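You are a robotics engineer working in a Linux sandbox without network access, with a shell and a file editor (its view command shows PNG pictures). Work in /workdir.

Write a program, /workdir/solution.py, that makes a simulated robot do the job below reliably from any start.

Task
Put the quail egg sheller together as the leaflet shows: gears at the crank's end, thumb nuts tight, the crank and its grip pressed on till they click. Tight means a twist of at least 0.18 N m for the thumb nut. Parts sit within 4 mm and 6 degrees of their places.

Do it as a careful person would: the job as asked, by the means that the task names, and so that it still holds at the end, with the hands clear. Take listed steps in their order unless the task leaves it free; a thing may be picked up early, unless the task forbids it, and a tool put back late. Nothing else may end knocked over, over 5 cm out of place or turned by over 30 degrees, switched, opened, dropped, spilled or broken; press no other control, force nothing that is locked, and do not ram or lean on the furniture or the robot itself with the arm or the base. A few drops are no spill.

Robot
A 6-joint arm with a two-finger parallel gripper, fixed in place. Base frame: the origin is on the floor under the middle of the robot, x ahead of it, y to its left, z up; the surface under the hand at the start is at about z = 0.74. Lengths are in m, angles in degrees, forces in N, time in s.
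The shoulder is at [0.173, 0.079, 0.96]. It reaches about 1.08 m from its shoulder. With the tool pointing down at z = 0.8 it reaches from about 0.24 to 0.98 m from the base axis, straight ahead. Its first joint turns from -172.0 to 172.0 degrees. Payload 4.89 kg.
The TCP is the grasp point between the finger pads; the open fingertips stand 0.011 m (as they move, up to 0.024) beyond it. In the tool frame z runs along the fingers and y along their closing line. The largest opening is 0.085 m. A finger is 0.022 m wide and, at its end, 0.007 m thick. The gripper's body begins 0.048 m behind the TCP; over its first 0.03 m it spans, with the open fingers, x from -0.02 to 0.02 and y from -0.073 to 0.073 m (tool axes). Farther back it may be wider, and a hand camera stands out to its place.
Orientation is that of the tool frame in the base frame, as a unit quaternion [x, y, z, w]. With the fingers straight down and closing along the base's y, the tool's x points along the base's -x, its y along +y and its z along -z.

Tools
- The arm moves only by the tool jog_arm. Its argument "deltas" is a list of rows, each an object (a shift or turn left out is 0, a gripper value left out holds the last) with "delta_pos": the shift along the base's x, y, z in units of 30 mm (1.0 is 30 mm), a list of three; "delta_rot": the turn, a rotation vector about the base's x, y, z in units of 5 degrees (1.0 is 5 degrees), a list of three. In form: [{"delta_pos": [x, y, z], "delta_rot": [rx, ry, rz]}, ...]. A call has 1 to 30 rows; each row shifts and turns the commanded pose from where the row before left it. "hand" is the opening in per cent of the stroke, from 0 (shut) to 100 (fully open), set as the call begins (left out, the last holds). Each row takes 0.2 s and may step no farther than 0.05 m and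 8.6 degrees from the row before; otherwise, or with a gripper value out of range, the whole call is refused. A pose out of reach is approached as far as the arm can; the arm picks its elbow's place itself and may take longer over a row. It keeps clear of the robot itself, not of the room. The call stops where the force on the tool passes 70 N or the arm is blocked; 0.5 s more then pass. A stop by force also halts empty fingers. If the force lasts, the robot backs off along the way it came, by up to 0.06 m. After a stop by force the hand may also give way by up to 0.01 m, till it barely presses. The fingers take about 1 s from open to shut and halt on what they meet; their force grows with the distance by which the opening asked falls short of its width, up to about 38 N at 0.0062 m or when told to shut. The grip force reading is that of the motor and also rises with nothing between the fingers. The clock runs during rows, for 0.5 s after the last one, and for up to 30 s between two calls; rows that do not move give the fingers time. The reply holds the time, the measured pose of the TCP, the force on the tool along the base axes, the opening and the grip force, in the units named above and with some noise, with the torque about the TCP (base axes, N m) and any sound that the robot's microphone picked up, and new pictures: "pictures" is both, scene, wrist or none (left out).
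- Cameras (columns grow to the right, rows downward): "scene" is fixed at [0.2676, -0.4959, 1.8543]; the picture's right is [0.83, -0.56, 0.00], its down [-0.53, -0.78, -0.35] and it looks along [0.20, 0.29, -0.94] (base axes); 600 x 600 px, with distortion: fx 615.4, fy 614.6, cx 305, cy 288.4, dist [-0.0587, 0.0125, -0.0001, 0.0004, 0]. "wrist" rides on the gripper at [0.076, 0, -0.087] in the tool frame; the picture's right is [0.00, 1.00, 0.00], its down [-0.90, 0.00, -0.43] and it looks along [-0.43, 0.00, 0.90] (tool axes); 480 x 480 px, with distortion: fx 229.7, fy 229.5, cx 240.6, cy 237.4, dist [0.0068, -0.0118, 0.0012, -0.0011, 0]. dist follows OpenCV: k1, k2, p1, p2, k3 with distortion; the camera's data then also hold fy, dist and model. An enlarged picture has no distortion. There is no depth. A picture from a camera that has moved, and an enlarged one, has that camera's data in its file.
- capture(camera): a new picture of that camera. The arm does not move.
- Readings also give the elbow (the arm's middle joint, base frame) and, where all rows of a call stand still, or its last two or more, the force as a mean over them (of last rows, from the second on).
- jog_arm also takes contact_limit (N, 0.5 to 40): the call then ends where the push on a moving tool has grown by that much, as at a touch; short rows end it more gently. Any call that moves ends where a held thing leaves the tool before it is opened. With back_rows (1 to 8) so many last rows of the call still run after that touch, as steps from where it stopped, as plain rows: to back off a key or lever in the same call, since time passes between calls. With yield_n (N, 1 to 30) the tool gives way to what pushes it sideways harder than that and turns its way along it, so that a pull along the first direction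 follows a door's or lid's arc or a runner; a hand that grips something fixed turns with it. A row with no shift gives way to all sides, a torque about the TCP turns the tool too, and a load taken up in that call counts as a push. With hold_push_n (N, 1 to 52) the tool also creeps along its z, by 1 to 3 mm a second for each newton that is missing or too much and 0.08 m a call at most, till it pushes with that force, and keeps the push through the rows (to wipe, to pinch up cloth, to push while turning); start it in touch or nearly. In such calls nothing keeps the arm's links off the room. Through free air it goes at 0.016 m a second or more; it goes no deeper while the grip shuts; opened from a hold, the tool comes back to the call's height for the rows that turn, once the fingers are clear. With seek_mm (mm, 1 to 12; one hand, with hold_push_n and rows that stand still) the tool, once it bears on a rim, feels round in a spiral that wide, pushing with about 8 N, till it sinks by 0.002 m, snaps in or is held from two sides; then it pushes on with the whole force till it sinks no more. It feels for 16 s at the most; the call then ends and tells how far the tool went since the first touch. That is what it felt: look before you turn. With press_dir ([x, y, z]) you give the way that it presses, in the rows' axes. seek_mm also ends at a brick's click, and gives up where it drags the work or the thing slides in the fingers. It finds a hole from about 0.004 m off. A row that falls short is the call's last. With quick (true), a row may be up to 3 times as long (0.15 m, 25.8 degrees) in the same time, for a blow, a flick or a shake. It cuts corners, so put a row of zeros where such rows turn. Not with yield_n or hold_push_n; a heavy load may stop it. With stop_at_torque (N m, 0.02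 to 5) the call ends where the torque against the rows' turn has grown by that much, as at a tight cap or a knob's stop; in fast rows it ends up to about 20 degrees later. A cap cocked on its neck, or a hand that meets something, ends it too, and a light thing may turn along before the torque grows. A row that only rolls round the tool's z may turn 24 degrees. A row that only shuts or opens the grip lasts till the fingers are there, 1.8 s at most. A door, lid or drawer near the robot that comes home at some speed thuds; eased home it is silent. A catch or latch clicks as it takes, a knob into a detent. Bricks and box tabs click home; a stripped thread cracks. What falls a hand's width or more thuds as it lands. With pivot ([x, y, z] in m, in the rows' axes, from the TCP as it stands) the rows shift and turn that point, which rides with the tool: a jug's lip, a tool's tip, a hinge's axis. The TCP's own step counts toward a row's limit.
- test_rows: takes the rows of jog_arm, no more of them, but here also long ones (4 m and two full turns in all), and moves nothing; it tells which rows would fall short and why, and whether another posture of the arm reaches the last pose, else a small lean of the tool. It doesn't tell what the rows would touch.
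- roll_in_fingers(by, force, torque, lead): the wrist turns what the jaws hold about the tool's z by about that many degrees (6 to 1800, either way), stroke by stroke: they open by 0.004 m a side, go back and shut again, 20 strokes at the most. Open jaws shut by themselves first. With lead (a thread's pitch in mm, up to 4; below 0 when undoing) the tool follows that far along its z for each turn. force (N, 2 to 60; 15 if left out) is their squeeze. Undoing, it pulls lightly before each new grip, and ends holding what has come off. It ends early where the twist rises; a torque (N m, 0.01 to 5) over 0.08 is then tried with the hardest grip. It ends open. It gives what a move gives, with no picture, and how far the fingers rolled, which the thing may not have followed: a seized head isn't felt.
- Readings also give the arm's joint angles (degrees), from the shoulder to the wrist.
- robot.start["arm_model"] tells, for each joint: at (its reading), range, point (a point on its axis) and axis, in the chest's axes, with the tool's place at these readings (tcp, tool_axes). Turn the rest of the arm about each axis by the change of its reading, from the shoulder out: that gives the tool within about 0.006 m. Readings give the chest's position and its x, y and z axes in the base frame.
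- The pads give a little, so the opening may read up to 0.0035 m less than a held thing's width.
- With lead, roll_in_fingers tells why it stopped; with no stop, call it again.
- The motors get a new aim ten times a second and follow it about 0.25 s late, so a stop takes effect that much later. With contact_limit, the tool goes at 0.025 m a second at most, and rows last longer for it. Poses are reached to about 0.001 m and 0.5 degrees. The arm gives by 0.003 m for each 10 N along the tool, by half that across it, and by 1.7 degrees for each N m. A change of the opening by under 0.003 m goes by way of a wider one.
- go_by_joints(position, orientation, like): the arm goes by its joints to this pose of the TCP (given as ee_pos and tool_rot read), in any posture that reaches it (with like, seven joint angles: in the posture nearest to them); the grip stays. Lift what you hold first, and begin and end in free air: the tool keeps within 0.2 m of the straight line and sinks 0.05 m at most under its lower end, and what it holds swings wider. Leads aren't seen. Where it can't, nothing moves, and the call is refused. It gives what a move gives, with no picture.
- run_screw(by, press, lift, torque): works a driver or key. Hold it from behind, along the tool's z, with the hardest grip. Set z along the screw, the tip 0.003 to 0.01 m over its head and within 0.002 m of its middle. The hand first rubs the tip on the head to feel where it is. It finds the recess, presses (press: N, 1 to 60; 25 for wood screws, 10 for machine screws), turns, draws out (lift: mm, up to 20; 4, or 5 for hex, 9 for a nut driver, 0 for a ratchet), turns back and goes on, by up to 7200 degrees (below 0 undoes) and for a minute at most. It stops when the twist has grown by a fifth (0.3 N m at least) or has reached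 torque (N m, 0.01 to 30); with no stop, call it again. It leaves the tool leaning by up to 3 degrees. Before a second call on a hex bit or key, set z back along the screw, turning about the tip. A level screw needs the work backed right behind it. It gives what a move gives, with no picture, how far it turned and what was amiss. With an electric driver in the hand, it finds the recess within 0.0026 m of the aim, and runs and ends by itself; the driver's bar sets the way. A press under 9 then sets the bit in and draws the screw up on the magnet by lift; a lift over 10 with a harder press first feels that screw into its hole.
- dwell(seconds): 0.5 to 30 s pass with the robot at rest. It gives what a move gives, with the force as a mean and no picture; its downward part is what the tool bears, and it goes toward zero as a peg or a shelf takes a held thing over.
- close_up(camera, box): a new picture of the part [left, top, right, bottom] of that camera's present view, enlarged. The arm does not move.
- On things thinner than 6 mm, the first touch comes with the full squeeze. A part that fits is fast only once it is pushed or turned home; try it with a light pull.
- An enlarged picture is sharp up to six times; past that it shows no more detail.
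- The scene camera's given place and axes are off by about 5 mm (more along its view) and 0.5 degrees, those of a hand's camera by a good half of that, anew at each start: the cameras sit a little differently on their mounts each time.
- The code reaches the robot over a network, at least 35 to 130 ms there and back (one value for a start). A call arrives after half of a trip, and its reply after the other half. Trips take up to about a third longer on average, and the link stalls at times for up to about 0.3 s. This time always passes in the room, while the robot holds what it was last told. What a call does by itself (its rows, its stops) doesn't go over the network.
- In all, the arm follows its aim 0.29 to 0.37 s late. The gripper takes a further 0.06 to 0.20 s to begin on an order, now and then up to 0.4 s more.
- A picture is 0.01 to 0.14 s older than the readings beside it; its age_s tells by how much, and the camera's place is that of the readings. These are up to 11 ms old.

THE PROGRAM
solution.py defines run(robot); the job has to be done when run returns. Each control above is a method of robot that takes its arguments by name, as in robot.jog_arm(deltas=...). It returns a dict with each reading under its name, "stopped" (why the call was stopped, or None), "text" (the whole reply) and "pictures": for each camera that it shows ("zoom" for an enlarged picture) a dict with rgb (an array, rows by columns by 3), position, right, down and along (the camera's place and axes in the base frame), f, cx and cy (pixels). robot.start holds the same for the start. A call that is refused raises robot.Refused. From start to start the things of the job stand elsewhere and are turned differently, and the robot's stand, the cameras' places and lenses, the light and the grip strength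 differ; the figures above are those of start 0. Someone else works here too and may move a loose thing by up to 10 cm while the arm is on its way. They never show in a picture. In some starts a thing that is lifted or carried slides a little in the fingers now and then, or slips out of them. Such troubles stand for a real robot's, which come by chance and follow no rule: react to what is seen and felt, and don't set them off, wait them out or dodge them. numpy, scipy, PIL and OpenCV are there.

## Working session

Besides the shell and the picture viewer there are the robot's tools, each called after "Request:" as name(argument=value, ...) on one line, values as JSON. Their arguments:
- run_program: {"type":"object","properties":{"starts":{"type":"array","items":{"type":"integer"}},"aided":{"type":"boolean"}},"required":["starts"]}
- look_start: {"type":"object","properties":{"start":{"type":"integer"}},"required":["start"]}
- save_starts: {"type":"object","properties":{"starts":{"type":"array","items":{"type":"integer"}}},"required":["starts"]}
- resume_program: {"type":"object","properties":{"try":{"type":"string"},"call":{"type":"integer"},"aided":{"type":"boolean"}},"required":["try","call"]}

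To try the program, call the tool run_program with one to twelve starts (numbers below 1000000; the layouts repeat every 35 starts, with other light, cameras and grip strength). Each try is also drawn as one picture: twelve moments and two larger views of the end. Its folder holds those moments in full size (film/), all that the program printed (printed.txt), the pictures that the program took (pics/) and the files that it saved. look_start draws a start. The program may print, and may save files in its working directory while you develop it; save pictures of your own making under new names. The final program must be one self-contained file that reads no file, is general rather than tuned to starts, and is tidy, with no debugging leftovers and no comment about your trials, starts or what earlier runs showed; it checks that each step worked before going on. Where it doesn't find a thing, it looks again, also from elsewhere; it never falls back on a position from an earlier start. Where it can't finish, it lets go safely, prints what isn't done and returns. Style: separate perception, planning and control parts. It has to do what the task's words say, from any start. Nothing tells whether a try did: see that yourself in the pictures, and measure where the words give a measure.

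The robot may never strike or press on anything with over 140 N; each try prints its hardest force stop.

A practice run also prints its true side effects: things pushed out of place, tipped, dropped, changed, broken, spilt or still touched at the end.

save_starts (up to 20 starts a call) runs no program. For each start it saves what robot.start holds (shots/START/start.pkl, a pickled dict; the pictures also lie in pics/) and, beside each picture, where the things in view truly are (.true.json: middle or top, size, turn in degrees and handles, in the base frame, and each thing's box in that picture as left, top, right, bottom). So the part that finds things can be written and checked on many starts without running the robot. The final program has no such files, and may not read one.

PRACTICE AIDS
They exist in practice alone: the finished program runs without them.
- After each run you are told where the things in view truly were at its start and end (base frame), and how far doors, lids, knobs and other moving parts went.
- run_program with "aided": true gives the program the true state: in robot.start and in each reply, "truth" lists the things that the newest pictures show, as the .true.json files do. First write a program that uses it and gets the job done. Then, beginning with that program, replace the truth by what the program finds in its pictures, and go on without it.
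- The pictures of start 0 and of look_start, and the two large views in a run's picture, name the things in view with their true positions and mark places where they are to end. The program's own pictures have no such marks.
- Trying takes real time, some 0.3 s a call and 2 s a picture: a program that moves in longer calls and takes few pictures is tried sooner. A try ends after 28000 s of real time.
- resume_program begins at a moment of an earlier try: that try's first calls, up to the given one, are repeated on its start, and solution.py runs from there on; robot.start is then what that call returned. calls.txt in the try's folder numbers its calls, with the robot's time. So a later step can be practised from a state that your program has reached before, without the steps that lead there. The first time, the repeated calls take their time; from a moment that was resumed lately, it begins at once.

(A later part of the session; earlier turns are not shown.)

```bash
cd /workdir; cat src/e_eye.py src/f_kin.py src/g_grasp.py
```

```text
# ==================================================================================================
# Perception: the hand camera, and what is known of the table
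# ==================================================================================================

class Eye:
    """Takes pictures with the hand camera."""

    def __init__(self, robot):
        self.robot, self.mount = robot, Mount()
        self.width = robot.start["pictures"]["wrist"]["rgb"].shape[1]
        self.whole = self.take((0, 0), 1, ())

    def take(self, corner, share, screens):
        """A square part of the view; its corner and its side are shares of the whole width."""
        box = np.r_[corner, np.add(corner, share)] * self.width
        reply = self.robot.close_up(camera="wrist", box=np.round(box).tolist())
        return View(reply["pictures"]["zoom"], self.mount, screens)

    def camera(self, tool, screens):
        """The camera as it would be with the tool at a pose."""
        return Camera(tool @ CAMERA_IN_TOOL, self.whole.f, self.whole.middle, self.whole.size, self.mount, screens)

    def shoot(self, tool, screens, points, margin):
        """A picture that shows as much as it can of these points and a margin round them."""
        camera = self.camera(tool, screens)
        spread = (points[:, None] + margin * np.array([X, -X, Y, -Y])).reshape(-1, 3)
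        pixels = np.clip(camera.project(spread) / self.width, 0, 1)
        share = max(np.ptp(pixels, axis=0).max(), 1 / 6)
        return self.take(np.clip((pixels.min(0) + pixels.max(0) - share) / 2, 0, 1 - share), share, screens)


class World:
    """The things on the table, the parts already in the frame and the part in the hand."""

    def __init__(self):
        self.table = ROUGH_TABLE
        self.things = []
        self.seated = {}
        self.held = None

    def all(self, name):
        return [thing for thing in self.things if thing.kind.name == name]

    def loose(self, name):
        return [thing for thing in self.all(name) if thing not in self.seated.values()]

    def without(self, *things):
        """The things that stand or lie somewhere, but for these."""
        return [thing for thing in self.things if thing not in things and thing is not self.held]

    @property
    def frame(self):
        return self.seated["frame"]

    def sheller(self):
        """The frame and the parts in it as one thing."""
        to_frame = inverse(self.frame.pose)
        shape = Shape(*[apply(to_frame, thing.triangles) for thing in self.seated.values()])
        return Thing(Kind("sheller", {}, heights=(0,), shape=shape), self.frame.pose)

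    def move_sheller(self, pose):
        change = pose @ inverse(self.frame.pose)
        for thing in self.seated.values():
            thing.pose = change @ thing.pose


# ==================================================================================================
# Planning: the arm's reach, clearance, paths and grasps
# ==================================================================================================

DOWN = from_axes(-X, -Z, np.zeros(3))
WRIST_RADIUS = 60.0


def tool_pose(position, yaw, pitch=0.0):
    """The tool pointing down, pitched towards its camera's side and then turned about the vertical."""
    return shift(*position) @ turn(Z * yaw) @ turn(Y * pitch) @ DOWN


def lean_and_yaw(pose):
    """Splits a tool pose's turn into a lean (a rotation vector) and a turn about the vertical."""
    lean = swing(-Z, pose[:3, 2])
    return rotation_vector(lean), heading(-(inverse(lean) @ pose)[:3, 0])


class Kinematics:
    """The arm's joints, from the model that the robot gives of itself."""

    def __init__(self, start):
        model = start["arm_model"]
        chest = from_axes(start["chest axes"][0], start["chest axes"][2],
                          np.array(start["chest position"]) * 1000)
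        self.moving = np.flatnonzero(length(np.array(model["axis"])) > 0.5)
        self.axes = unit(np.array(model["axis"])[self.moving] @ chest[:3, :3].T)
        self.points = apply(chest, np.array(model["point"])[self.moving] * 1000)
        self.zero = np.array(model["at"])[self.moving]
        self.limits = np.array(model["range"])[self.moving]
        self.tool = chest @ from_axes(model["tool_axes"][0], model["tool_axes"][2],
                                      np.array(model["tcp"]) * 1000)

    def forward(self, joints):
        """The tool's pose, and each joint's place and axis."""
        chain, points, axes = np.eye(4), [], []
        for axis, point, angle in zip(self.axes, self.points, joints - self.zero):
            points.append(apply(chain, point))
            axes.append(chain[:3, :3] @ axis)
            chain = chain @ turn(axis * angle, point)
        return chain @ self.tool, np.array(points), np.array(axes)

    def solve(self, goal, joints):
        """The joint angles for a pose, in the posture of the given ones; None if out of reach."""
        for _ in range(30):
            pose, points, axes = self.forward(joints)
            error = np.r_[(goal[:3, 3] - pose[:3, 3]) / 300,
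                          cv2.Rodrigues(goal[:3, :3] @ pose[:3, :3].T)[0][:, 0]]
            if length(error) < 3e-3:
                return joints
            jacobian = np.column_stack([np.cross(axes, pose[:3, 3] - points) / 300, axes]).T
            step = np.linalg.solve(jacobian.T @ jacobian + 1e-4 * np.eye(6), jacobian.T @ error)
            joints = joints + np.degrees(step) / max(1.0, np.abs(step).max() / 0.5)
        return None

    def posture(self, goal):
        """The joint angles for a pose, with the elbow up and well within their ranges, or None."""
        swung = heading(goal[:3, 3] - self.points[0]) - heading(self.tool[:3, 3] - self.points[0])
        spun = lean_and_yaw(goal)[1] - lean_and_yaw(self.tool)[1]
        joints = self.solve(goal, self.zero + [swung, 0, 0, 0, 0, swung - spun])
        if joints is None:
            return None
        joints[-1] = wrapped(joints[-1])
        room = np.minimum(joints - self.limits[:, 0], self.limits[:, 1] - joints)
        return joints if np.all(room > (8, 8, 12, 8, 8, 14)) and joints[4] > 20 else None

    def wrist(self, joints):
        """Points along the forearm's end and the wrist, each the middle of a ball of WRIST_RADIUS."""
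        points = self.forward(joints)[1]
        return np.array([(points[2] + 3 * points[3]) / 4, points[3], points[3:5].mean(0), points[4], points[5]])


@functools.lru_cache(maxsize=None)
def hand_planes(gap):
    """The planes that bound the hand's pieces, as seven rows of coefficients for each piece."""
    pieces = []
    for corners, x0, x1 in hand_pieces(gap):
        corners = np.asarray(corners, float)
        normals = unit(np.roll(corners, -1, axis=0) - corners)[:, ::-1] * (1, -1)
        planes = [(0, *normal, -normal @ corner) for normal, corner in zip(normals, corners)
                  if abs(corner[0]) > 1e-6 or normal[0] > -0.99]
        pieces.append(np.resize([(-1, 0, 0, x0), (1, 0, 0, -x1), *planes], (7, 4)))
    return np.array(pieces, np.float32)


def hand_clearance(tool, gap, points):
    """How far, up to 15 mm, the hand at a pose and an opening keeps from all these points."""
    x, y, z = apply(inverse(tool), points).T
    near = (np.abs(x - 20) < 95) & (np.abs(y) < 92) & (z < 40)
    folded = np.array([x[near], np.abs(y[near]), z[near], np.ones(near.sum())], np.float32)
    return (hand_planes(round(gap, 1)) @ folded).max(1).min(initial=15.0)


@functools.lru_cache(maxsize=None)
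def hand_points(gap):
    """Points along the edges of the hand's pieces."""
    half = np.array([(x, *corner) for corners, x0, x1 in hand_pieces(gap) for corner in corners
                     for x in np.linspace(x0, x1, 2 + int((x1 - x0) / 20))])
    return np.concatenate([half, half * (1, -1, 1)])


class Terrain:
    """The height of whatever stands on the table, widened by a margin."""
    CELL, CORNER, SIZE = 5.0, np.array([-200.0, -1200.0]), 420

    def __init__(self, things, table, margin=15):
        heights = np.full((self.SIZE, self.SIZE), table)
        for thing in things:
            np.maximum.at(heights, self._cells(thing.points), thing.points[:, 2])
        self.heights = ndimage.maximum_filter(heights, 2 * int(margin / self.CELL) + 1)

    def _cells(self, points):
        return tuple(np.clip((points[:, :2] - self.CORNER) / self.CELL, 0, self.SIZE - 1).astype(int).T)

    def under(self, points):
        return self.heights[self._cells(points)]

    def headroom(self, points):
        return (points[:, 2] - self.under(points)).min()


def straight(start, end, step=45.0):
    """Poses along a line, no farther apart than a step and than a row may turn."""
    count = int(max(length(end[:3, 3] - start[:3, 3]) / step, turned(start, end) / 8)) + 1
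    return [blend(start, end, (index + 1) / count) for index in range(count)]


def route(start, goal, spin, body, terrain, headroom):
    """Poses from start to goal that turn by about the spin and keep the body over the terrain."""
    (lean, yaw), (goal_lean, goal_yaw) = lean_and_yaw(start), lean_and_yaw(goal)
    spin = spin + wrapped(goal_yaw - yaw - spin)
    way = goal[:3, 3] - start[:3, 3]
    count = 3 * (int(max(length(way) / 42, (abs(spin) + length(goal_lean - lean)) / 7.5)) + 1)
    poses = [shift(*start[:3, 3] + share * way) @ turn(lean + share * (goal_lean - lean))
             @ turn(Z * (yaw + share * spin)) @ DOWN for share in np.linspace(0, 1, count + 1)]
    needs = ndimage.maximum_filter1d([pose[2, 3] + headroom - terrain.headroom(apply(pose, body))
                                      for pose in poses], 7)
    arch = np.minimum(np.maximum.accumulate(needs), np.maximum.accumulate(needs[::-1])[::-1])
    stops = [shift(z=max(height - pose[2, 3], 0)) @ pose for pose, height in zip(poses, arch)][::3]
    path = straight(start, stops[0]) + stops[:1] if stops[0][2, 3] > start[2, 3] + 1 else []
    for here, there in zip(stops, stops[1:]):
        path += straight(here, there)
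    return path + (stops[-1:] + straight(stops[-1], goal, 25) if stops[-1][2, 3] > goal[2, 3] else [])


@dataclass(eq=False)
class Grasp:
    """A way to hold a part: the tool's pose in the part's own frame, and the width between the pads."""
    pose: np.ndarray
    width: float
    cost: float
    fitting: bool               # the part can be fitted when it is held so


def pinches(centre, width, depths, cost=0.0, closing=Y, approach=-Z, pitches=(0,), asides=(0,), fitting=True):
    """Grasps across a point, with the fingertips so deep beyond it and pitched about the closing line."""
    level = from_axes(np.cross(closing, approach), approach, centre)
    return [Grasp(level @ turn(Y * pitch) @ shift(aside, 0, depth - fingertip(width)) @ turn(Z * half), width,
                  cost + 0.4 * (depths[0] - depth) + 0.2 * abs(aside), fitting)
            for depth, pitch, aside, half in itertools.product(depths, pitches, asides, (0, 180))]


def turning_pinches(centre, width, depths, **options):
    """Slanted grasps, by which a part can be laid on another side."""
    pitches = [side * pitch for pitch in (30, 45, 60, 120, 135, 150) for side in (1, -1)]
    return pinches(centre, width, depths, 2.0, pitches=pitches, asides=(0, 4, -4), fitting=False, **options)


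GRASPS = {
    "catcher": (pinches((0, 0, 36), 55, (12, 8))
                + pinches((0, 25, 32), 3.4, (7,), 3, unit([0, 1, -0.125]), unit([0, -0.125, -1]))
                + turning_pinches((0, 0, 32), 54, (10, 5, 0))),
    "pan": (pinches((0, 0, 10), 58, (4, 1)) + pinches((0, 28, 10), 2, (4, 1), 2)
            + turning_pinches((0, 0, 9), 58, (4, 0))),
    "roller": [grasp for x in (4, -12, 20, -30, 38) for grasp in pinches((x, 0, 0), 22, (5, 3.5), abs(x - 4) / 10)],
    "spiral": [grasp for x in (9, -7, 25, -25, 43) for grasp in pinches((x, 0, 0), 19, (5, 3.5), abs(x - 9) / 10)],
    "pane": pinches((0, 0, 74), 3, (7, 5, 3)),
    "cover": pinches((-24, 0, 15), 16, (7.5, 4)),
    "nut": pinches((0, 0, 11), 27.4, (5.5, 3)) + turning_pinches((0, 0, 10), 27.4, (5, 2, 0)),
    "shaft": pinches((0, 0, 100), 14, (9,)) + turning_pinches((0, 0, 95), 14, (4, 2, 0)),
    "hopper": (pinches((0, 0, 28), 54, (6, 0)) + pinches((0, 25.2, 35), 3.6, (6,), 3)
               + turning_pinches((0, 0, 23), 54, (8, 3))),
    "crank": pinches((0, 0, 9), 21.6, (6, 3)) + turning_pinches((0, 0, 8), 21.6, (4, 1)),
    "stopper": pinches((0, 0, 18), 15.7, (5, 3)) + turning_pinches((0, 0, 8.7), 53.7, (6, 2)),
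    "grip": pinches((0, 0, 15), 17.9, (7, 2)) + turning_pinches((0, 0, 13), 17.9, (5, 2, 0)),
}


@dataclass
class Reach:
    """A grasp at one pose of its part: where the tool is then, and how far the fingers can open."""
    grasp: Grasp
    pose: np.ndarray
    opening: float
    cost: float

    @property
    def tool(self):
        return self.pose @ self.grasp.pose


@dataclass
class Step:
    """One part's way into the sheller."""
    name: str
    kind: str
    base: str                   # the step whose part it sits on
    seat: np.ndarray            # its pose on that part
    gates: tuple                # heights over the seat at which it enters something, the highest first
    finish: str = "lay"         # or "screw", or "click"


def leaflet_steps(far):
    """The steps in the leaflet's order; of a pair, the part on the frame's far side (y = ±1) comes first."""
    def pair(kind, seat, gates, finish="lay"):
        return [Step(f"{which} {kind}", kind, "frame", shift(side * seat[0], side * seat[1], seat[2]), gates, finish)
                for which, side in (("first", far), ("second", -far))]

    return [Step("catcher", "catcher", "frame", shift(*RING, FLOOR), (7,)),
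            Step("pan", "pan", "frame", shift(z=FLOOR), (WALL_TOP - FLOOR, 4.5)),
            *pair("roller", (0, ROLLER_Y, ROLLER_Z), (59, 50, 14)),
            Step("spiral", "spiral", "frame", shift(0, SPIRAL_Y, SPIRAL_Z), (38, 24)),
            *pair("pane", (0, PANE_Y, FLOOR), (WALL_TOP - FLOOR,)),
            Step("cover", "cover", "frame", shift(z=WALL_TOP), (STUD_TOP - WALL_TOP,)),
            *pair("nut", (*STUD, COVER_TOP), (STUD_TOP - COVER_TOP,), "screw"),
            Step("shaft", "shaft", "frame", shift(*BUSH, FLOOR), (COVER_TOP - FLOOR, 66, 16.5)),
            Step("hopper", "hopper", "cover", shift(*MOUTH, -2.3), (7.3,)),
            Step("crank", "crank", "shaft", shift(z=108), (12,), "click"),
            Step("stopper", "stopper", "hopper", shift(z=34.3), (7.5,)),
            Step("grip", "grip", "crank", shift(CRANK_ARM, 0, 8.5), (16.5,), "click")]


class Planner:
    """Chooses grasps, places to lay things down and places to look from."""

    def __init__(self, kinematics, world, eye):
        self.kinematics, self.world, self.eye = kinematics, world, eye

    def terrain(self, margin=15):
        return Terrain(self.world.without(), self.world.table, margin)

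    def obstacles(self, thing, centre):
        """Points of the table and of all other things near a place."""
        x, y = np.mgrid[-160:160:4, -160:160:4].reshape(2, -1) + centre[:2, None]
        table = np.column_stack([x, y, np.full(x.size, self.world.table)])
        others = self.world.without(thing)
        points = np.concatenate([table] + [other.points for other in others])
        points = points[length(points - centre) < 230]
        return points[points[:, 2] > ground(points, others, self.world.table) - 1]

    def reaches(self, grasp, poses, obstacles, slacks, least):
        """The poses at which the hand has room for a grasp, the best first."""
        found = []
        for pose, extra in poses:
            tool = pose @ grasp.pose
            lean = angle_between(tool[:3, 2], -Z)
            if lean > 63 or hand_clearance(tool, grasp.width, obstacles) < least:
                continue
            options = []
            for slack in slacks:
                opening = min(grasp.width + 2 * slack, FULL_GAP)
                room = min(hand_clearance(tool @ shift(z=-back), opening, obstacles) for back in (0, 20))
                if room >= least:
                    options.append((6 / (room + 0.5) + 6 / slack, opening))
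                if room > 4:
                    break
            if options:
                cost, opening = min(options)
                found.append(Reach(grasp, pose, opening, cost + extra + (lean / 35) ** 2
                                   + abs(lean_and_yaw(tool)[1] - heading(tool[:3, 3])) / 250))
        return sorted(found, key=lambda reach: reach.cost)

    def within_reach(self, tool, tall):
        """Whether the arm gets to a pose, and a way above it, with its wrist clear of the tall points."""
        joints = self.kinematics.posture(tool)
        if joints is None or self.kinematics.posture(shift(z=90) @ tool) is None:
            return False
        wrist = self.kinematics.wrist(joints)
        return min(tall.query(wrist)[0].min(), wrist[:, 2].min() - self.world.table) > WRIST_RADIUS + 8

    def transfer(self, thing, goals, fitting, barred=()):
        """The best pair of reaches that takes a thing to one of the goals (poses with costs), or None."""
        kind = thing.kind
        starts = [(thing.pose @ like, 0.0) for like in kind.likes(15)]
        here, there = (self.obstacles(thing, poses[0][0][:3, 3]) for poses in (starts, goals))
        tall = cKDTree(np.concatenate([other.points[::8] for other in self.world.without()]))
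        best, lowest = None, np.inf
        for grasp in sorted(GRASPS[kind.name], key=lambda grasp: grasp.cost):
            if grasp.cost + 3 > lowest or fitting and not grasp.fitting or grasp in barred:
                continue
            if hand_clearance(grasp.pose, min(grasp.width + 6, FULL_GAP), kind.shape.points) < 0.5:
                continue
            pair = []
            for poses, obstacles, slacks, least in ((starts, here, (9, 5, 3), 1.0), (goals, there, (6, 3, 1.8), 0.4)):
                reach = next((reach for reach in self.reaches(grasp, poses, obstacles, slacks, least)
                              if self.within_reach(reach.tool, tall)), None)
                if reach is None:
                    break
                pair.append(reach)
            else:
                if grasp.cost + pair[0].cost + pair[1].cost < lowest:
                    best, lowest = pair, grasp.cost + pair[0].cost + pair[1].cost
        return best

    def to_seat(self, thing, step, barred):
        """Reaches that take a part to its seat, or to a little above it where it is only laid in."""
        seat = self.world.seated[step.base].pose @ step.seat
        rises = (0, 3, 6) if step.kind in ("roller", "spiral", "pane") else (0,)
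        return self.transfer(thing, [(shift(z=rise) @ seat @ like, 0.4 * rise) for rise in rises
                                     for like in thing.kind.likes(10 if thing.kind.long else 15)], True, barred)

    def to_free_place(self, thing, barred=()):
        """Reaches that lay a thing down in the open, as nearly the right way up as one move can."""
        kind, place = thing.kind, self.free_place(thing)
        askew = angle_between(thing.pose[2, :3], kind.ups[0])
        for up in kind.ups:
            if up is not kind.ups[0] and angle_between(up, kind.ups[0]) > askew - 20:
                continue
            stance = Stance(kind.shape, swing(up, Z)).pose
            goals = [(shift(*place) @ turn(Z * yaw) @ stance, 0.0) for yaw in range(0, 360, 30)]
            pair = self.transfer(thing, goals, False, barred)
            if pair:
                return pair
        return None

    def free_place(self, thing):
        """A point on level ground near a thing, with room all round it."""
        world, others = self.world, self.world.without(thing)
        x, y = np.mgrid[250:900:5, -850:450:5]
        points = np.column_stack([x.ravel(), y.ravel(), np.zeros(x.size)])
        points[:, 2] = ground(points, others, world.table)
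        hull = cv2.convexHull(np.concatenate([other.points[:, :2] for other in others if other.kind.level])
                              .astype(np.float32))
        inside = cv2.fillConvexPoly(np.zeros(x.shape, np.uint8), ((hull - (250, -850)) / 5)[..., ::-1].astype(int), 1)
        heights = points[:, 2].reshape(x.shape)
        even = (inside > 0) & (ndimage.maximum_filter(heights, 5) == ndimage.minimum_filter(heights, 5))
        bare = Terrain(others, world.table, 0).under(points).reshape(x.shape) < world.table + BOARD + 2
        level_room, free_room = (5 * ndimage.distance_transform_edt(mask).ravel() - thing.kind.shape.radius
                                 for mask in (even, bare))
        merit = 3 * np.minimum(level_room, 25) + np.minimum(free_room, 90) - 0.05 * length(points - thing.centre)
        return points[merit.argmax()]

    def shown(self, tool, screens, points, others):
        """The share of the points that the camera would see; the screens ride with the tool."""
        return self.eye.camera(tool, [apply(tool, screen) for screen in screens]).shows(points, others).mean()

    def viewpoints(self, thing, yaw, count):
        """Tool poses from which the empty hand's camera sees a thing from so many sides."""
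        terrain, others = self.terrain(), screens_near(thing, self.world.without())
        yaw = heading(thing.centre) + np.clip(wrapped(yaw - heading(thing.centre)), -100, 100)
        sight, ring = unit([-0.08, 0, 1]), []
        for side in range(0, 360, 30):
            choice = 0.0, None
            for slant, distance in itertools.product((0.38, 0.2), np.array([250, 310, 400]) + thing.kind.shape.radius / 2):
                way = unit(slant * towards(side) - Z)
                tool = tool_pose((0, 0, 0), yaw)
                tool = swing(tool[:3, :3] @ sight, way) @ tool
                tool = shift(*thing.centre - distance * way - (tool @ CAMERA_IN_TOOL)[:3, 3]) @ tool
                if terrain.headroom(apply(tool, hand_points(FULL_GAP))) > 35 and self.kinematics.posture(tool) is not None:
                    choice = slant + self.shown(tool, [hand_triangles(FULL_GAP)], thing.points[:60], others), tool
                    break
            ring.append(choice)
        chosen = max((ring[first::12 // count] for first in range(12 // count)),
                     key=lambda choices: sum(merit for merit, _ in choices))
        return [tool for _, tool in chosen if tool is not None]

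    def side_views(self, tool, body, screens, sheller):
        """Two poses, turned like the tool, from which the camera sees the sheller past the held part."""
        terrain, poses = self.terrain(), []
        ahead, aside = unit(tool[:3, 0] * (1, 1, 0)), unit(tool[:3, 1] * (1, 1, 0))
        for side in (1, -1):
            options = []
            for forward, sideways in itertools.product((-110, -55, 0, 55), (50, 110)):
                pose = shift(*forward * ahead + side * sideways * aside + 30 * Z) @ tool
                pose = shift(z=max(25 - terrain.headroom(apply(pose, body)), 0)) @ pose
                if self.kinematics.posture(pose) is not None:
                    merit = self.shown(pose, screens, sheller.points[:80], ())
                    options.append((merit - length(pose[:3, 3] - tool[:3, 3]) / 1000, pose))
            poses += [pose for _, pose in sorted(options, key=lambda option: -option[0])[:1]]
        return poses
```

```bash
cd /workdir; cat src/h_arm.py src/i_job.py
```

```text
# ==================================================================================================
# Control
# ==================================================================================================

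class Trouble(Exception):
    """Something did not go as planned; the step can be tried again."""


class Arm:
    """Moves the arm and the fingers, and keeps their latest readings."""

    def __init__(self, robot, kinematics):
        self.robot, self.kinematics = robot, kinematics
        self.read(robot.start)

    def read(self, reply):
        self.pose = shift(*1000 * np.array(reply["ee_pos"]))
        self.pose[:3, :3] = Rotation.from_quat(reply["tool_rot"]).as_matrix()
        self.gap = 1000 * reply["finger_gap"]
        self.force = np.array(reply.get("mean force", reply["contact_force"]))
        self.joints = np.array(reply["joint angles"])[self.kinematics.moving]
        self.text = reply["text"]
        return reply["stopped"]

    def follow(self, poses, opening=None, **options):
        """Goes through the poses, a row for each; gives why it was stopped, or None."""
        rows = [{"delta_pos": ((there[:3, 3] - here[:3, 3]) / 30).tolist(),
                 "delta_rot": (rotation_vector(there @ inverse(here)) / 5).tolist()}
                for here, there in zip([self.pose, *poses], poses)]
        if opening is not None:
            options["hand"] = float(np.clip(100 * opening / FULL_GAP, 0, 100))
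        for first in range(0, len(rows), 30):
            stopped = self.read(self.robot.jog_arm(deltas=rows[first:first + 30], **options))
            if stopped:
                return stopped
        return None

    def line(self, goal, step=45.0, **options):
        return self.follow(straight(self.pose, goal, step), **options)

    def rest(self, rows, **options):
        return self.follow([self.pose] * rows, **options)

    def set_fingers(self, opening):
        self.rest(1, opening=opening)

    def settle(self, goal, tolerance=0.7, **options):
        """Makes small corrections till the tool is level with a pose to within the tolerance."""
        for _ in range(3):
            error = goal[:3, 3] - self.pose[:3, 3]
            if length(error * (1, 1, 0.4)) < tolerance and turned(goal, self.pose) < 0.3:
                return
            if self.follow([blend(self.pose, goal, 0.75)], **options):
                return

    def travel(self, goal, body, terrain, opening=None, headroom=22):
        """Goes to a pose over whatever stands between; the body is what rides with the tool."""
        joints = self.kinematics.posture(goal)
        if joints is None:
            raise Trouble("a pose is out of the arm's reach")
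        change = joints - self.joints
        stopped = self.follow(route(self.pose, goal, change[0] - change[-1], body, terrain, headroom) + [goal], opening)
        if stopped or length(goal[:3, 3] - self.pose[:3, 3]) > 12:
            raise Trouble(f"the arm did not arrive ({stopped})")

    def roll(self, angle, **options):
        return self.read(self.robot.roll_in_fingers(by=angle, **options))


# ==================================================================================================
# The job
# ==================================================================================================

SURE = 0.42                     # the quality from which a thing counts as seen


class Hand:
    """The arm with its camera and whatever it holds, moving among the known things."""

    def __init__(self, robot):
        kinematics = Kinematics(robot.start)
        self.arm, self.eye, self.world = Arm(robot, kinematics), Eye(robot), World()
        self.planner = Planner(kinematics, self.world, self.eye)
        self.hold = None        # the held part's pose in the tool frame
        self.held_gap = None

    def body(self):
        """Points of the hand and the held part, in the tool frame."""
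        held = self.world.held
        if held is None:
            return np.concatenate([hand_points(FULL_GAP), hand_points(45), hand_points(10)])
        return np.concatenate([hand_points(round(self.arm.gap)), apply(self.hold, held.kind.shape.points[:400])])

    def screens(self, with_part=True):
        """What stands in the camera's view, in the tool frame."""
        held = self.world.held
        return [hand_triangles(self.arm.gap)] + ([apply(self.hold, held.kind.shape.triangles)] if held and with_part else [])

    def go(self, goal, opening=None):
        self.arm.travel(goal, self.body(), self.planner.terrain(), opening)
        self.check_hold()

    def check_hold(self):
        if self.world.held and self.arm.gap < max(self.held_gap - 6, 0.5 * self.held_gap - 0.3):
            raise Trouble(f"the {self.world.held.kind.name} has left the fingers")

    def shoot(self, points, margin, with_part=True):
        tool = self.arm.pose
        return self.eye.shoot(tool, [apply(tool, screen) for screen in self.screens(with_part)], points[:300], margin)

    def visit(self, poses, points, margin, opening=None):
        """Pictures of some points from these poses, the nearest first."""
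        views, poses = [], list(poses)
        while poses:
            poses.sort(key=lambda pose: length(pose[:3, 3] - self.arm.pose[:3, 3]) + 4 * turned(pose, self.arm.pose))
            self.go(poses.pop(0), opening)
            views.append(self.shoot(points, margin))
        return views


class Scout:
    """Moves the camera about to find things, and keeps the world up to date."""

    def __init__(self, hand):
        self.hand, self.arm, self.world, self.planner = hand, hand.arm, hand.world, hand.planner

    def overview(self, x=576, sideways=0):
        """Pictures of the whole table from high above."""
        views, places = [], np.array([-520, -180, 160]) + sideways
        for y in places if self.arm.pose[1, 3] < places[1] else places[::-1]:
            for pitch, lefts in ((0, (0, 7 / 16)), (-25, (7 / 32,)))[:2 if y == places[1] else 1]:
                self.hand.go(tool_pose((x, y, self.world.table + 493), 0, pitch), FULL_GAP)
                screens = [apply(self.arm.pose, screen) for screen in self.hand.screens()]
                views += [self.hand.eye.take((left, 0), 9 / 16, screens) for left in lefts]
        return views

    def chart(self, views, kind=None):
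        if kind and kind.name == "leaflet":
            return Chart(views, (550, -500), (1100, 200), self.world.table, 4, kind.shape.radius)
        return Chart(views, (270, -850), (920, 420), self.world.table, 3, 200)

    def first_look(self):
        """Finds the frame, calibrates the camera on it, and then finds all the other things."""
        self.arm.line(shift(z=max(self.world.table + 400 - self.arm.pose[2, 3], 0)) @ self.arm.pose, opening=FULL_GAP)
        for x, sideways in ((576, 0), (610, 90)):
            views = self.overview(x, sideways)
            for frame in spot(self.chart(views), views, KINDS["frame"], [], 1)[:2]:
                if self.calibrate(frame, views):
                    self.world.things, self.world.seated = [frame], {"frame": frame}
                    self.take_stock(views)
                    return
        raise Trouble("the sheller's frame is not to be seen")

    def calibrate(self, frame, views):
        """Finds how the camera sits, and the table's height, from views of the frame; gives whether it could."""
        poses = []
        for yaw, pitch, distance, aside in ((-90, 0, 330, 0.3), (0, 24, 330, 0), (0, -28, 330, 0), (90, 0, 330, 0.3),
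                                            (90, 0, 330, -0.3), (-90, 0, 330, -0.3)):
            tool = tool_pose((0, 0, 0), yaw + heading(frame.centre), pitch)
            camera = tool @ CAMERA_IN_TOOL
            tool = shift(*frame.centre - apply(camera, distance * unit([aside, -0.35, 1]))) @ tool
            tool[2, 3] = max(tool[2, 3], self.world.table + 300)
            if self.arm.kinematics.posture(tool) is not None:
                poses.append(tool)
        near, mount = self.hand.visit(poses, frame.points, 20), self.hand.eye.mount
        frame.pose = refine(views + near, frame.kind.shape, frame.pose, spreads=(5, 4, 3, 2, 1, 0.5, 0.3),
                            count=500, mount=mount)
        frame.quality = quality(near, frame.kind, frame.pose)
        if frame.quality < SURE:
            mount.offset = np.eye(4)
            return False
        self.world.table = apply(frame.pose, (-22, 0, 0))[2]
        frame.pose = shift(*frame.pose[:2, 3], self.world.table) @ turn(Z * heading(frame.pose[:3, 0]))
        return True

    def take_stock(self, views, thorough=()):
        """Finds every thing that is not yet in the sheller."""
        world, chart = self.world, self.chart(views)
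        world.things = list(world.seated.values())
        for kind in KINDS.values():
            wanted = kind.count - len(world.all(kind.name))
            if wanted:
                found = spot(self.chart(views, kind) if kind.name == "leaflet" else chart, views, kind, world.things,
                             wanted, kind.name in thorough)
                world.things += [thing for thing in found[:wanted] if thing.quality > 0.2]

    def study(self, thing):
        """Looks closely at a thing to learn just how it lies; gives the views, or None if it is not there."""
        world, yaw = self.world, lean_and_yaw(self.arm.pose)[1]
        for reach in (20, 130, 20):
            views = self.hand.visit(self.planner.viewpoints(thing, yaw, 3), thing.points, reach + 10, FULL_GAP)
            found = examine(views, thing, world.without(thing), world.table, reach)
            if found.quality >= SURE or reach > 20 and found.quality > 0.3:
                thing.pose, thing.quality = found.pose, found.quality
                if reach == 20:
                    return views
            elif reach > 20:
                break
        return None

    def find(self, name):
        """A loose thing of a kind with close views of it, looking again and from elsewhere if need be."""
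        for place in (None, (576, 0), (520, -110), (620, 110)):
            if place:
                views = self.overview(*place)
                self.track_sheller(self.world.sheller(), views)
                self.take_stock(views, [name])
            for thing in sorted(self.world.loose(name), key=lambda thing: thing.centre[0]):
                views = self.study(thing)
                if views:
                    return thing, views
        raise Trouble(f"the {name} is not to be found")

    def track_sheller(self, sheller, views):
        """Brings the sheller's pose up to date; gives how far it has moved."""
        world, kind = self.world, sheller.kind
        others = world.without(*world.seated.values())
        screens = screens_near(sheller, others)
        pose = refine(views, kind.shape, world.frame.pose, screens, LEVEL, count=1000)
        sheller.quality = support(views, kind.shape, pose, screens, count=1000)
        if sheller.quality < SURE:
            found = examine(views, sheller, [], world.table, 130)
            if found.quality > sheller.quality:
                pose, sheller.quality = refine(views, kind.shape, found.pose, screens, LEVEL, count=1000), found.quality
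        if sheller.quality < 0.3:
            raise Trouble("the sheller is not where it was")
        moved = length(apply(pose, kind.shape.corners) - apply(world.frame.pose, kind.shape.corners)).max()
        world.move_sheller(pose)
        sheller.pose = pose
        return moved

    def measure_hold(self, view):
        """Brings the held part's pose in the hand up to date."""
        hand, held, tool = self.hand, self.world.held, self.arm.pose
        doubt = Doubt((2, 0.7, 1.5), (0.7, 4, 0.7 if held.kind.long else 3), tool @ shift(z=fingertip(self.arm.gap) - 6))
        fits = []
        if held.kind.name in ("pane", "pan"):
            doubt = Doubt((1, 1, 0.05), (0.3, 0.02, 0.3), doubt.frame)
            held.pose = refine([view], held.kind.shape, tool @ hand.hold, (), doubt, (1, 0.5, 0.3), 500)
            held.quality = quality([view], held.kind, held.pose)
            hand.hold = inverse(tool) @ held.pose
            return
        for x, z, pitch in ((0, 0, 0), (0, 4, 0), (4, 0, 0), (-4, 0, 0), (0, 0, 6), (0, 0, -6), (0, -4, 0),
                            (0, 8, 0), (0, 2, 14), (0, 2, -14), (9, 0, 0), (-9, 0, 0)):
            guess = doubt.frame @ shift(x, 0, z) @ turn(Y * pitch) @ inverse(doubt.frame) @ tool @ hand.hold
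            pose = refine([view], held.kind.shape, guess, (), doubt, (2, 1, 0.5, 0.3) if fits else (1, 0.5, 0.3), 500)
            fits.append((quality([view], held.kind, pose) - 0.03 * bool(fits), pose))
            if len(fits) == 6 and max(merit for merit, _ in fits) == fits[0][0] > 0.5:
                break
        held.quality, held.pose = max(fits, key=lambda fit: fit[0])
        if held.quality < 0.25:
            raise Trouble(f"the {held.kind.name} is not in the fingers as it was")
        hand.hold = inverse(tool) @ held.pose


class Fitter:
    """Picks the parts up and puts them in their places."""

    def __init__(self, hand, scout):
        self.hand, self.scout = hand, scout
        self.arm, self.world, self.planner = hand.arm, hand.world, hand.planner

    def do(self, step):
        """Fits one part, trying again after whatever goes wrong."""
        for _ in range(8):
            try:
                thing, views = self.scout.find(step.kind)
                pair = self.planner.to_seat(thing, step, ())
                if pair is None:
                    self.rearrange(thing, views)
                    continue
                self.pick(thing, views, pair[0])
                self.fit(step, pair[1])
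                self.check(step, thing)
                return
            except Trouble as trouble:
                print(f"{step.name}: {trouble}")
                self.let_go()
        raise Trouble(f"the {step.name} could not be fitted")

    def pick(self, thing, views, reach):
        """Grasps a thing and lifts it clear of what holds it."""
        arm, hand, kind = self.arm, self.hand, thing.kind
        hand.go(reach.tool @ shift(z=-42), reach.opening)
        view, screens = hand.shoot(thing.points, 10), screens_near(thing, self.world.without())
        pose = refine([view], kind.shape, reach.pose, screens, Doubt((1, 1, 0.1), (0.05, 0.05, 0.3)), (1, 0.5, 0.3))
        if quality([view], kind, pose, screens) < 0.55 * thing.quality or kind.apart(pose, reach.pose)[0] > 3:
            raise Trouble(f"the {kind.name} has been moved")
        tool = blend(reach.pose, pose, 0.5) @ reach.grasp.pose
        stopped = arm.line(tool @ shift(z=-24), 5, contact_limit=5)
        if not stopped:
            arm.settle(tool @ shift(z=-24), 0.8)
            stopped = arm.line(tool, 2.5, contact_limit=5)
        if stopped:
            arm.line(arm.pose @ shift(z=-30), 10)
            raise Trouble(f"the fingers met something on the way to the {kind.name}")
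        arm.settle(tool, 0.6)
        arm.set_fingers(0)
        hand.hold = inverse(reach.grasp.pose)
        hand.hold[[0, 2], 3] += (inverse(arm.pose) @ tool)[[0, 2], 3]
        self.world.held, hand.held_gap = thing, arm.gap
        if not -5 < arm.gap - reach.grasp.width < 4:
            arm.set_fingers(reach.opening)
            self.world.held = None
            raise Trouble(f"the fingers did not close on the {kind.name}")
        if arm.line(shift(z=28) @ tool, 4, contact_limit=15):
            raise Trouble(f"the {kind.name} did not come up")
        hand.check_hold()
        self.scout.measure_hold(hand.shoot(apply(arm.pose @ hand.hold, kind.shape.points), 10, False))

    def tool_for(self, pose, near):
        """The tool's pose that puts the held part at a pose, turned as little as can be from another."""
        hold = self.hand.hold
        return self.world.held.kind.nearest_like(pose, near @ hold) @ inverse(hold)

    def seat(self, step):
        return self.world.seated[step.base].pose @ step.seat

    def fit(self, step, reach):
        """Takes the held part to its seat and lets go of it there."""
        arm, hand, world = self.arm, self.hand, self.world
        sheller, thing = world.sheller(), world.held
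        rise = apply(reach.pose, thing.kind.shape.centre)[2] - apply(self.seat(step), thing.kind.shape.centre)[2]
        planned = inverse(world.frame.pose) @ reach.tool
        for _ in range(3):
            tool = self.tool_for(self.seat(step), world.frame.pose @ planned)
            above = sheller.points[:, 2].max() + 12 - apply(tool, hand.body())[:, 2].min()
            poses = self.planner.side_views(shift(z=above) @ tool, hand.body(), hand.screens(), sheller)
            views = hand.visit(poses, sheller.points, 30)
            if self.scout.track_sheller(sheller, views) < 15 and self.line_up(step, sheller, views, tool):
                break
        else:
            raise Trouble("the sheller does not keep still")
        tool = self.tool_for(self.seat(step), arm.pose)
        {"lay": self.lay, "screw": self.screw, "click": self.click}[step.finish](step, tool, rise)
        self.release(reach.opening)

    def line_up(self, step, sheller, views, tool):
        """From just over the seat, measures the held part and what it goes on; gives whether that is there."""
        hand, world = self.hand, self.world
        held, base = world.held, world.seated[step.base]
        hand.go(shift(z=step.gates[0] + 26) @ self.tool_for(self.seat(step), tool))
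        points = apply(self.arm.pose @ hand.hold, held.kind.shape.points[:150])
        view = hand.shoot(np.concatenate([points, points - 45 * Z]), 25, False)
        self.scout.measure_hold(view)
        view.screens.append(held.triangles)
        pose = refine([view], sheller.kind.shape, sheller.pose, (), Doubt((0.5, 0.5, 0.1), (0.02, 0.02, 0.05)),
                      (1, 0.5, 0.3), 1000)
        if support([view], sheller.kind.shape, pose, spread=0.8, count=1000) < 0.25:
            return False
        if base is not world.frame:
            base.pose = refine([*views, view, view], base.kind.shape, base.pose, screens_near(base, world.without()),
                               Doubt((1, 1, 0.2), (0.3, 0.3, 3)), (1, 0.5, 0.3))
        else:
            world.move_sheller(blend(sheller.pose, pose, 0.5))
        return True

    def lower(self, tool, gates, floor):
        """Lowers the held part through the gates towards its seat, feeling for each, down to a height."""
        arm, offset = self.arm, np.zeros(3)
        for gate, after in zip(gates, [*gates[1:], -np.inf]):
            through = max(gate - 7, after + 2, floor)
            for radius, angle in [(0, 0)] + [(r, a + 45 * (r == 2)) for r in (1, 2) for a in (0, 180, 90, 270)]:
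                aim = shift(*offset + radius * towards(angle + heading(tool[:3, 0]))) @ tool
                arm.line(shift(z=gate + 2.5) @ aim, 3.5, contact_limit=6)
                arm.settle(shift(z=gate + 2.5) @ aim, contact_limit=6)
                stopped = arm.line(shift(z=through) @ aim, 1.0, contact_limit=4)
                self.hand.check_hold()
                if not stopped or arm.pose[2, 3] - tool[2, 3] < max(through + 1, 1.5):
                    offset = aim[:3, 3] - tool[:3, 3]
                    break
            else:
                raise Trouble("it does not go in")
        return shift(*offset) @ tool

    def lay(self, step, tool, rise):
        arm = self.arm
        tool = self.lower(tool, step.gates, rise + 0.5)
        for height, pace in ((rise + 4, 3.0), (rise - 0.7, 0.8)):
            for _ in range(4):
                if arm.pose[2, 3] - tool[2, 3] < max(height, 1.5) or not arm.line(shift(z=height) @ tool, pace, contact_limit=4):
                    break
            if arm.pose[2, 3] - tool[2, 3] > height + 4:
                raise Trouble("it does not go down")

    def screw(self, step, tool, rise):
        arm = self.arm
        arm.line(shift(z=step.gates[0] + 2.5) @ tool, 4, contact_limit=6)
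        arm.settle(shift(z=step.gates[0] + 2.5) @ tool)
        arm.line(shift(z=step.gates[0] - 8) @ tool, 0.8, contact_limit=3)
        for _ in range(6):
            if arm.roll(1800, torque=0.23, lead=1.0) or "twist" in arm.text:
                return
        raise Trouble("the nut does not get tight")

    def click(self, step, tool, rise):
        arm = self.arm
        tool = self.lower(tool, step.gates, step.gates[0] - 5)
        for limit in (12, 20, 30):
            arm.line(shift(z=-6) @ tool, 0.8, contact_limit=limit)
            if "click" in arm.text:
                return
        raise Trouble("it did not click")

    def release(self, opening):
        """Opens the fingers and draws them back along themselves."""
        arm, thing = self.arm, self.world.held
        thing.pose = arm.pose @ self.hand.hold
        arm.set_fingers(opening)
        self.world.held = None
        arm.line(arm.pose @ shift(z=-30), 5, contact_limit=10)

    def check(self, step, thing):
        """Looks whether a part sits in its place, and counts it as part of the sheller if so."""
        world, kind, seat = self.world, thing.kind, self.seat(step)
        left_at, thing.pose = thing.pose, seat
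        poses = self.planner.viewpoints(thing, lean_and_yaw(self.arm.pose)[1], 3)
        views, screens = self.hand.visit(poses, thing.points, 20, FULL_GAP), screens_near(thing, world.without())
        fits = [refine(views, kind.shape, guess, screens, Doubt((3, 3, 3), (3, 3, 5)), spreads, 500)
                for guess, spreads in ((seat, (1, 0.5, 0.3)), (left_at, (2, 1, 0.5, 0.3)))]
        thing.quality, pose = max(((quality(views, kind, fit, screens), fit) for fit in fits), key=lambda fit: fit[0])
        thing.pose = kind.nearest_like(pose, seat)
        distance, angle = kind.apart(thing.pose, seat)
        if thing.quality < 0.3 or distance > 3 or angle > 4:
            raise Trouble("it does not sit in its place")
        world.seated[step.name] = thing

    def rearrange(self, thing, views):
        """Lays a thing that cannot be fitted as it lies down in a better way."""
        pair = self.planner.to_free_place(thing)
        if pair is None:
            raise Trouble(f"there is no way to take hold of the {thing.kind.name}")
        self.pick(thing, views, pair[0])
        self.put_down(pair[1])

    def put_down(self, reach):
        tool = self.tool_for(reach.pose, reach.tool)
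        self.hand.go(shift(z=25) @ tool)
        self.scout.measure_hold(self.hand.shoot(apply(self.arm.pose @ self.hand.hold, self.world.held.kind.shape.points), 10, False))
        tool = self.tool_for(reach.pose, reach.tool)
        self.arm.line(shift(z=5) @ tool, 4, contact_limit=4)
        self.arm.line(shift(z=-1.5) @ tool, 0.7, contact_limit=2)
        self.release(reach.opening)

    def let_go(self):
        """After a trouble, gets the hand empty and clear."""
        if self.world.held:
            self.release(self.arm.gap + 10)


def run(robot):
    hand = Hand(robot)
    scout, steps = Scout(hand), leaflet_steps(1)
    try:
        scout.first_look()
        steps = leaflet_steps(1 if hand.world.frame.pose[0, 1] > 0 else -1)
        for step in steps:
            Fitter(hand, scout).do(step)
        print("The sheller is put together.")
    except Trouble as trouble:
        print(f"Stopped: {trouble}. Not done:", ", ".join(step.name for step in steps if step.name not in hand.world.seated))
```

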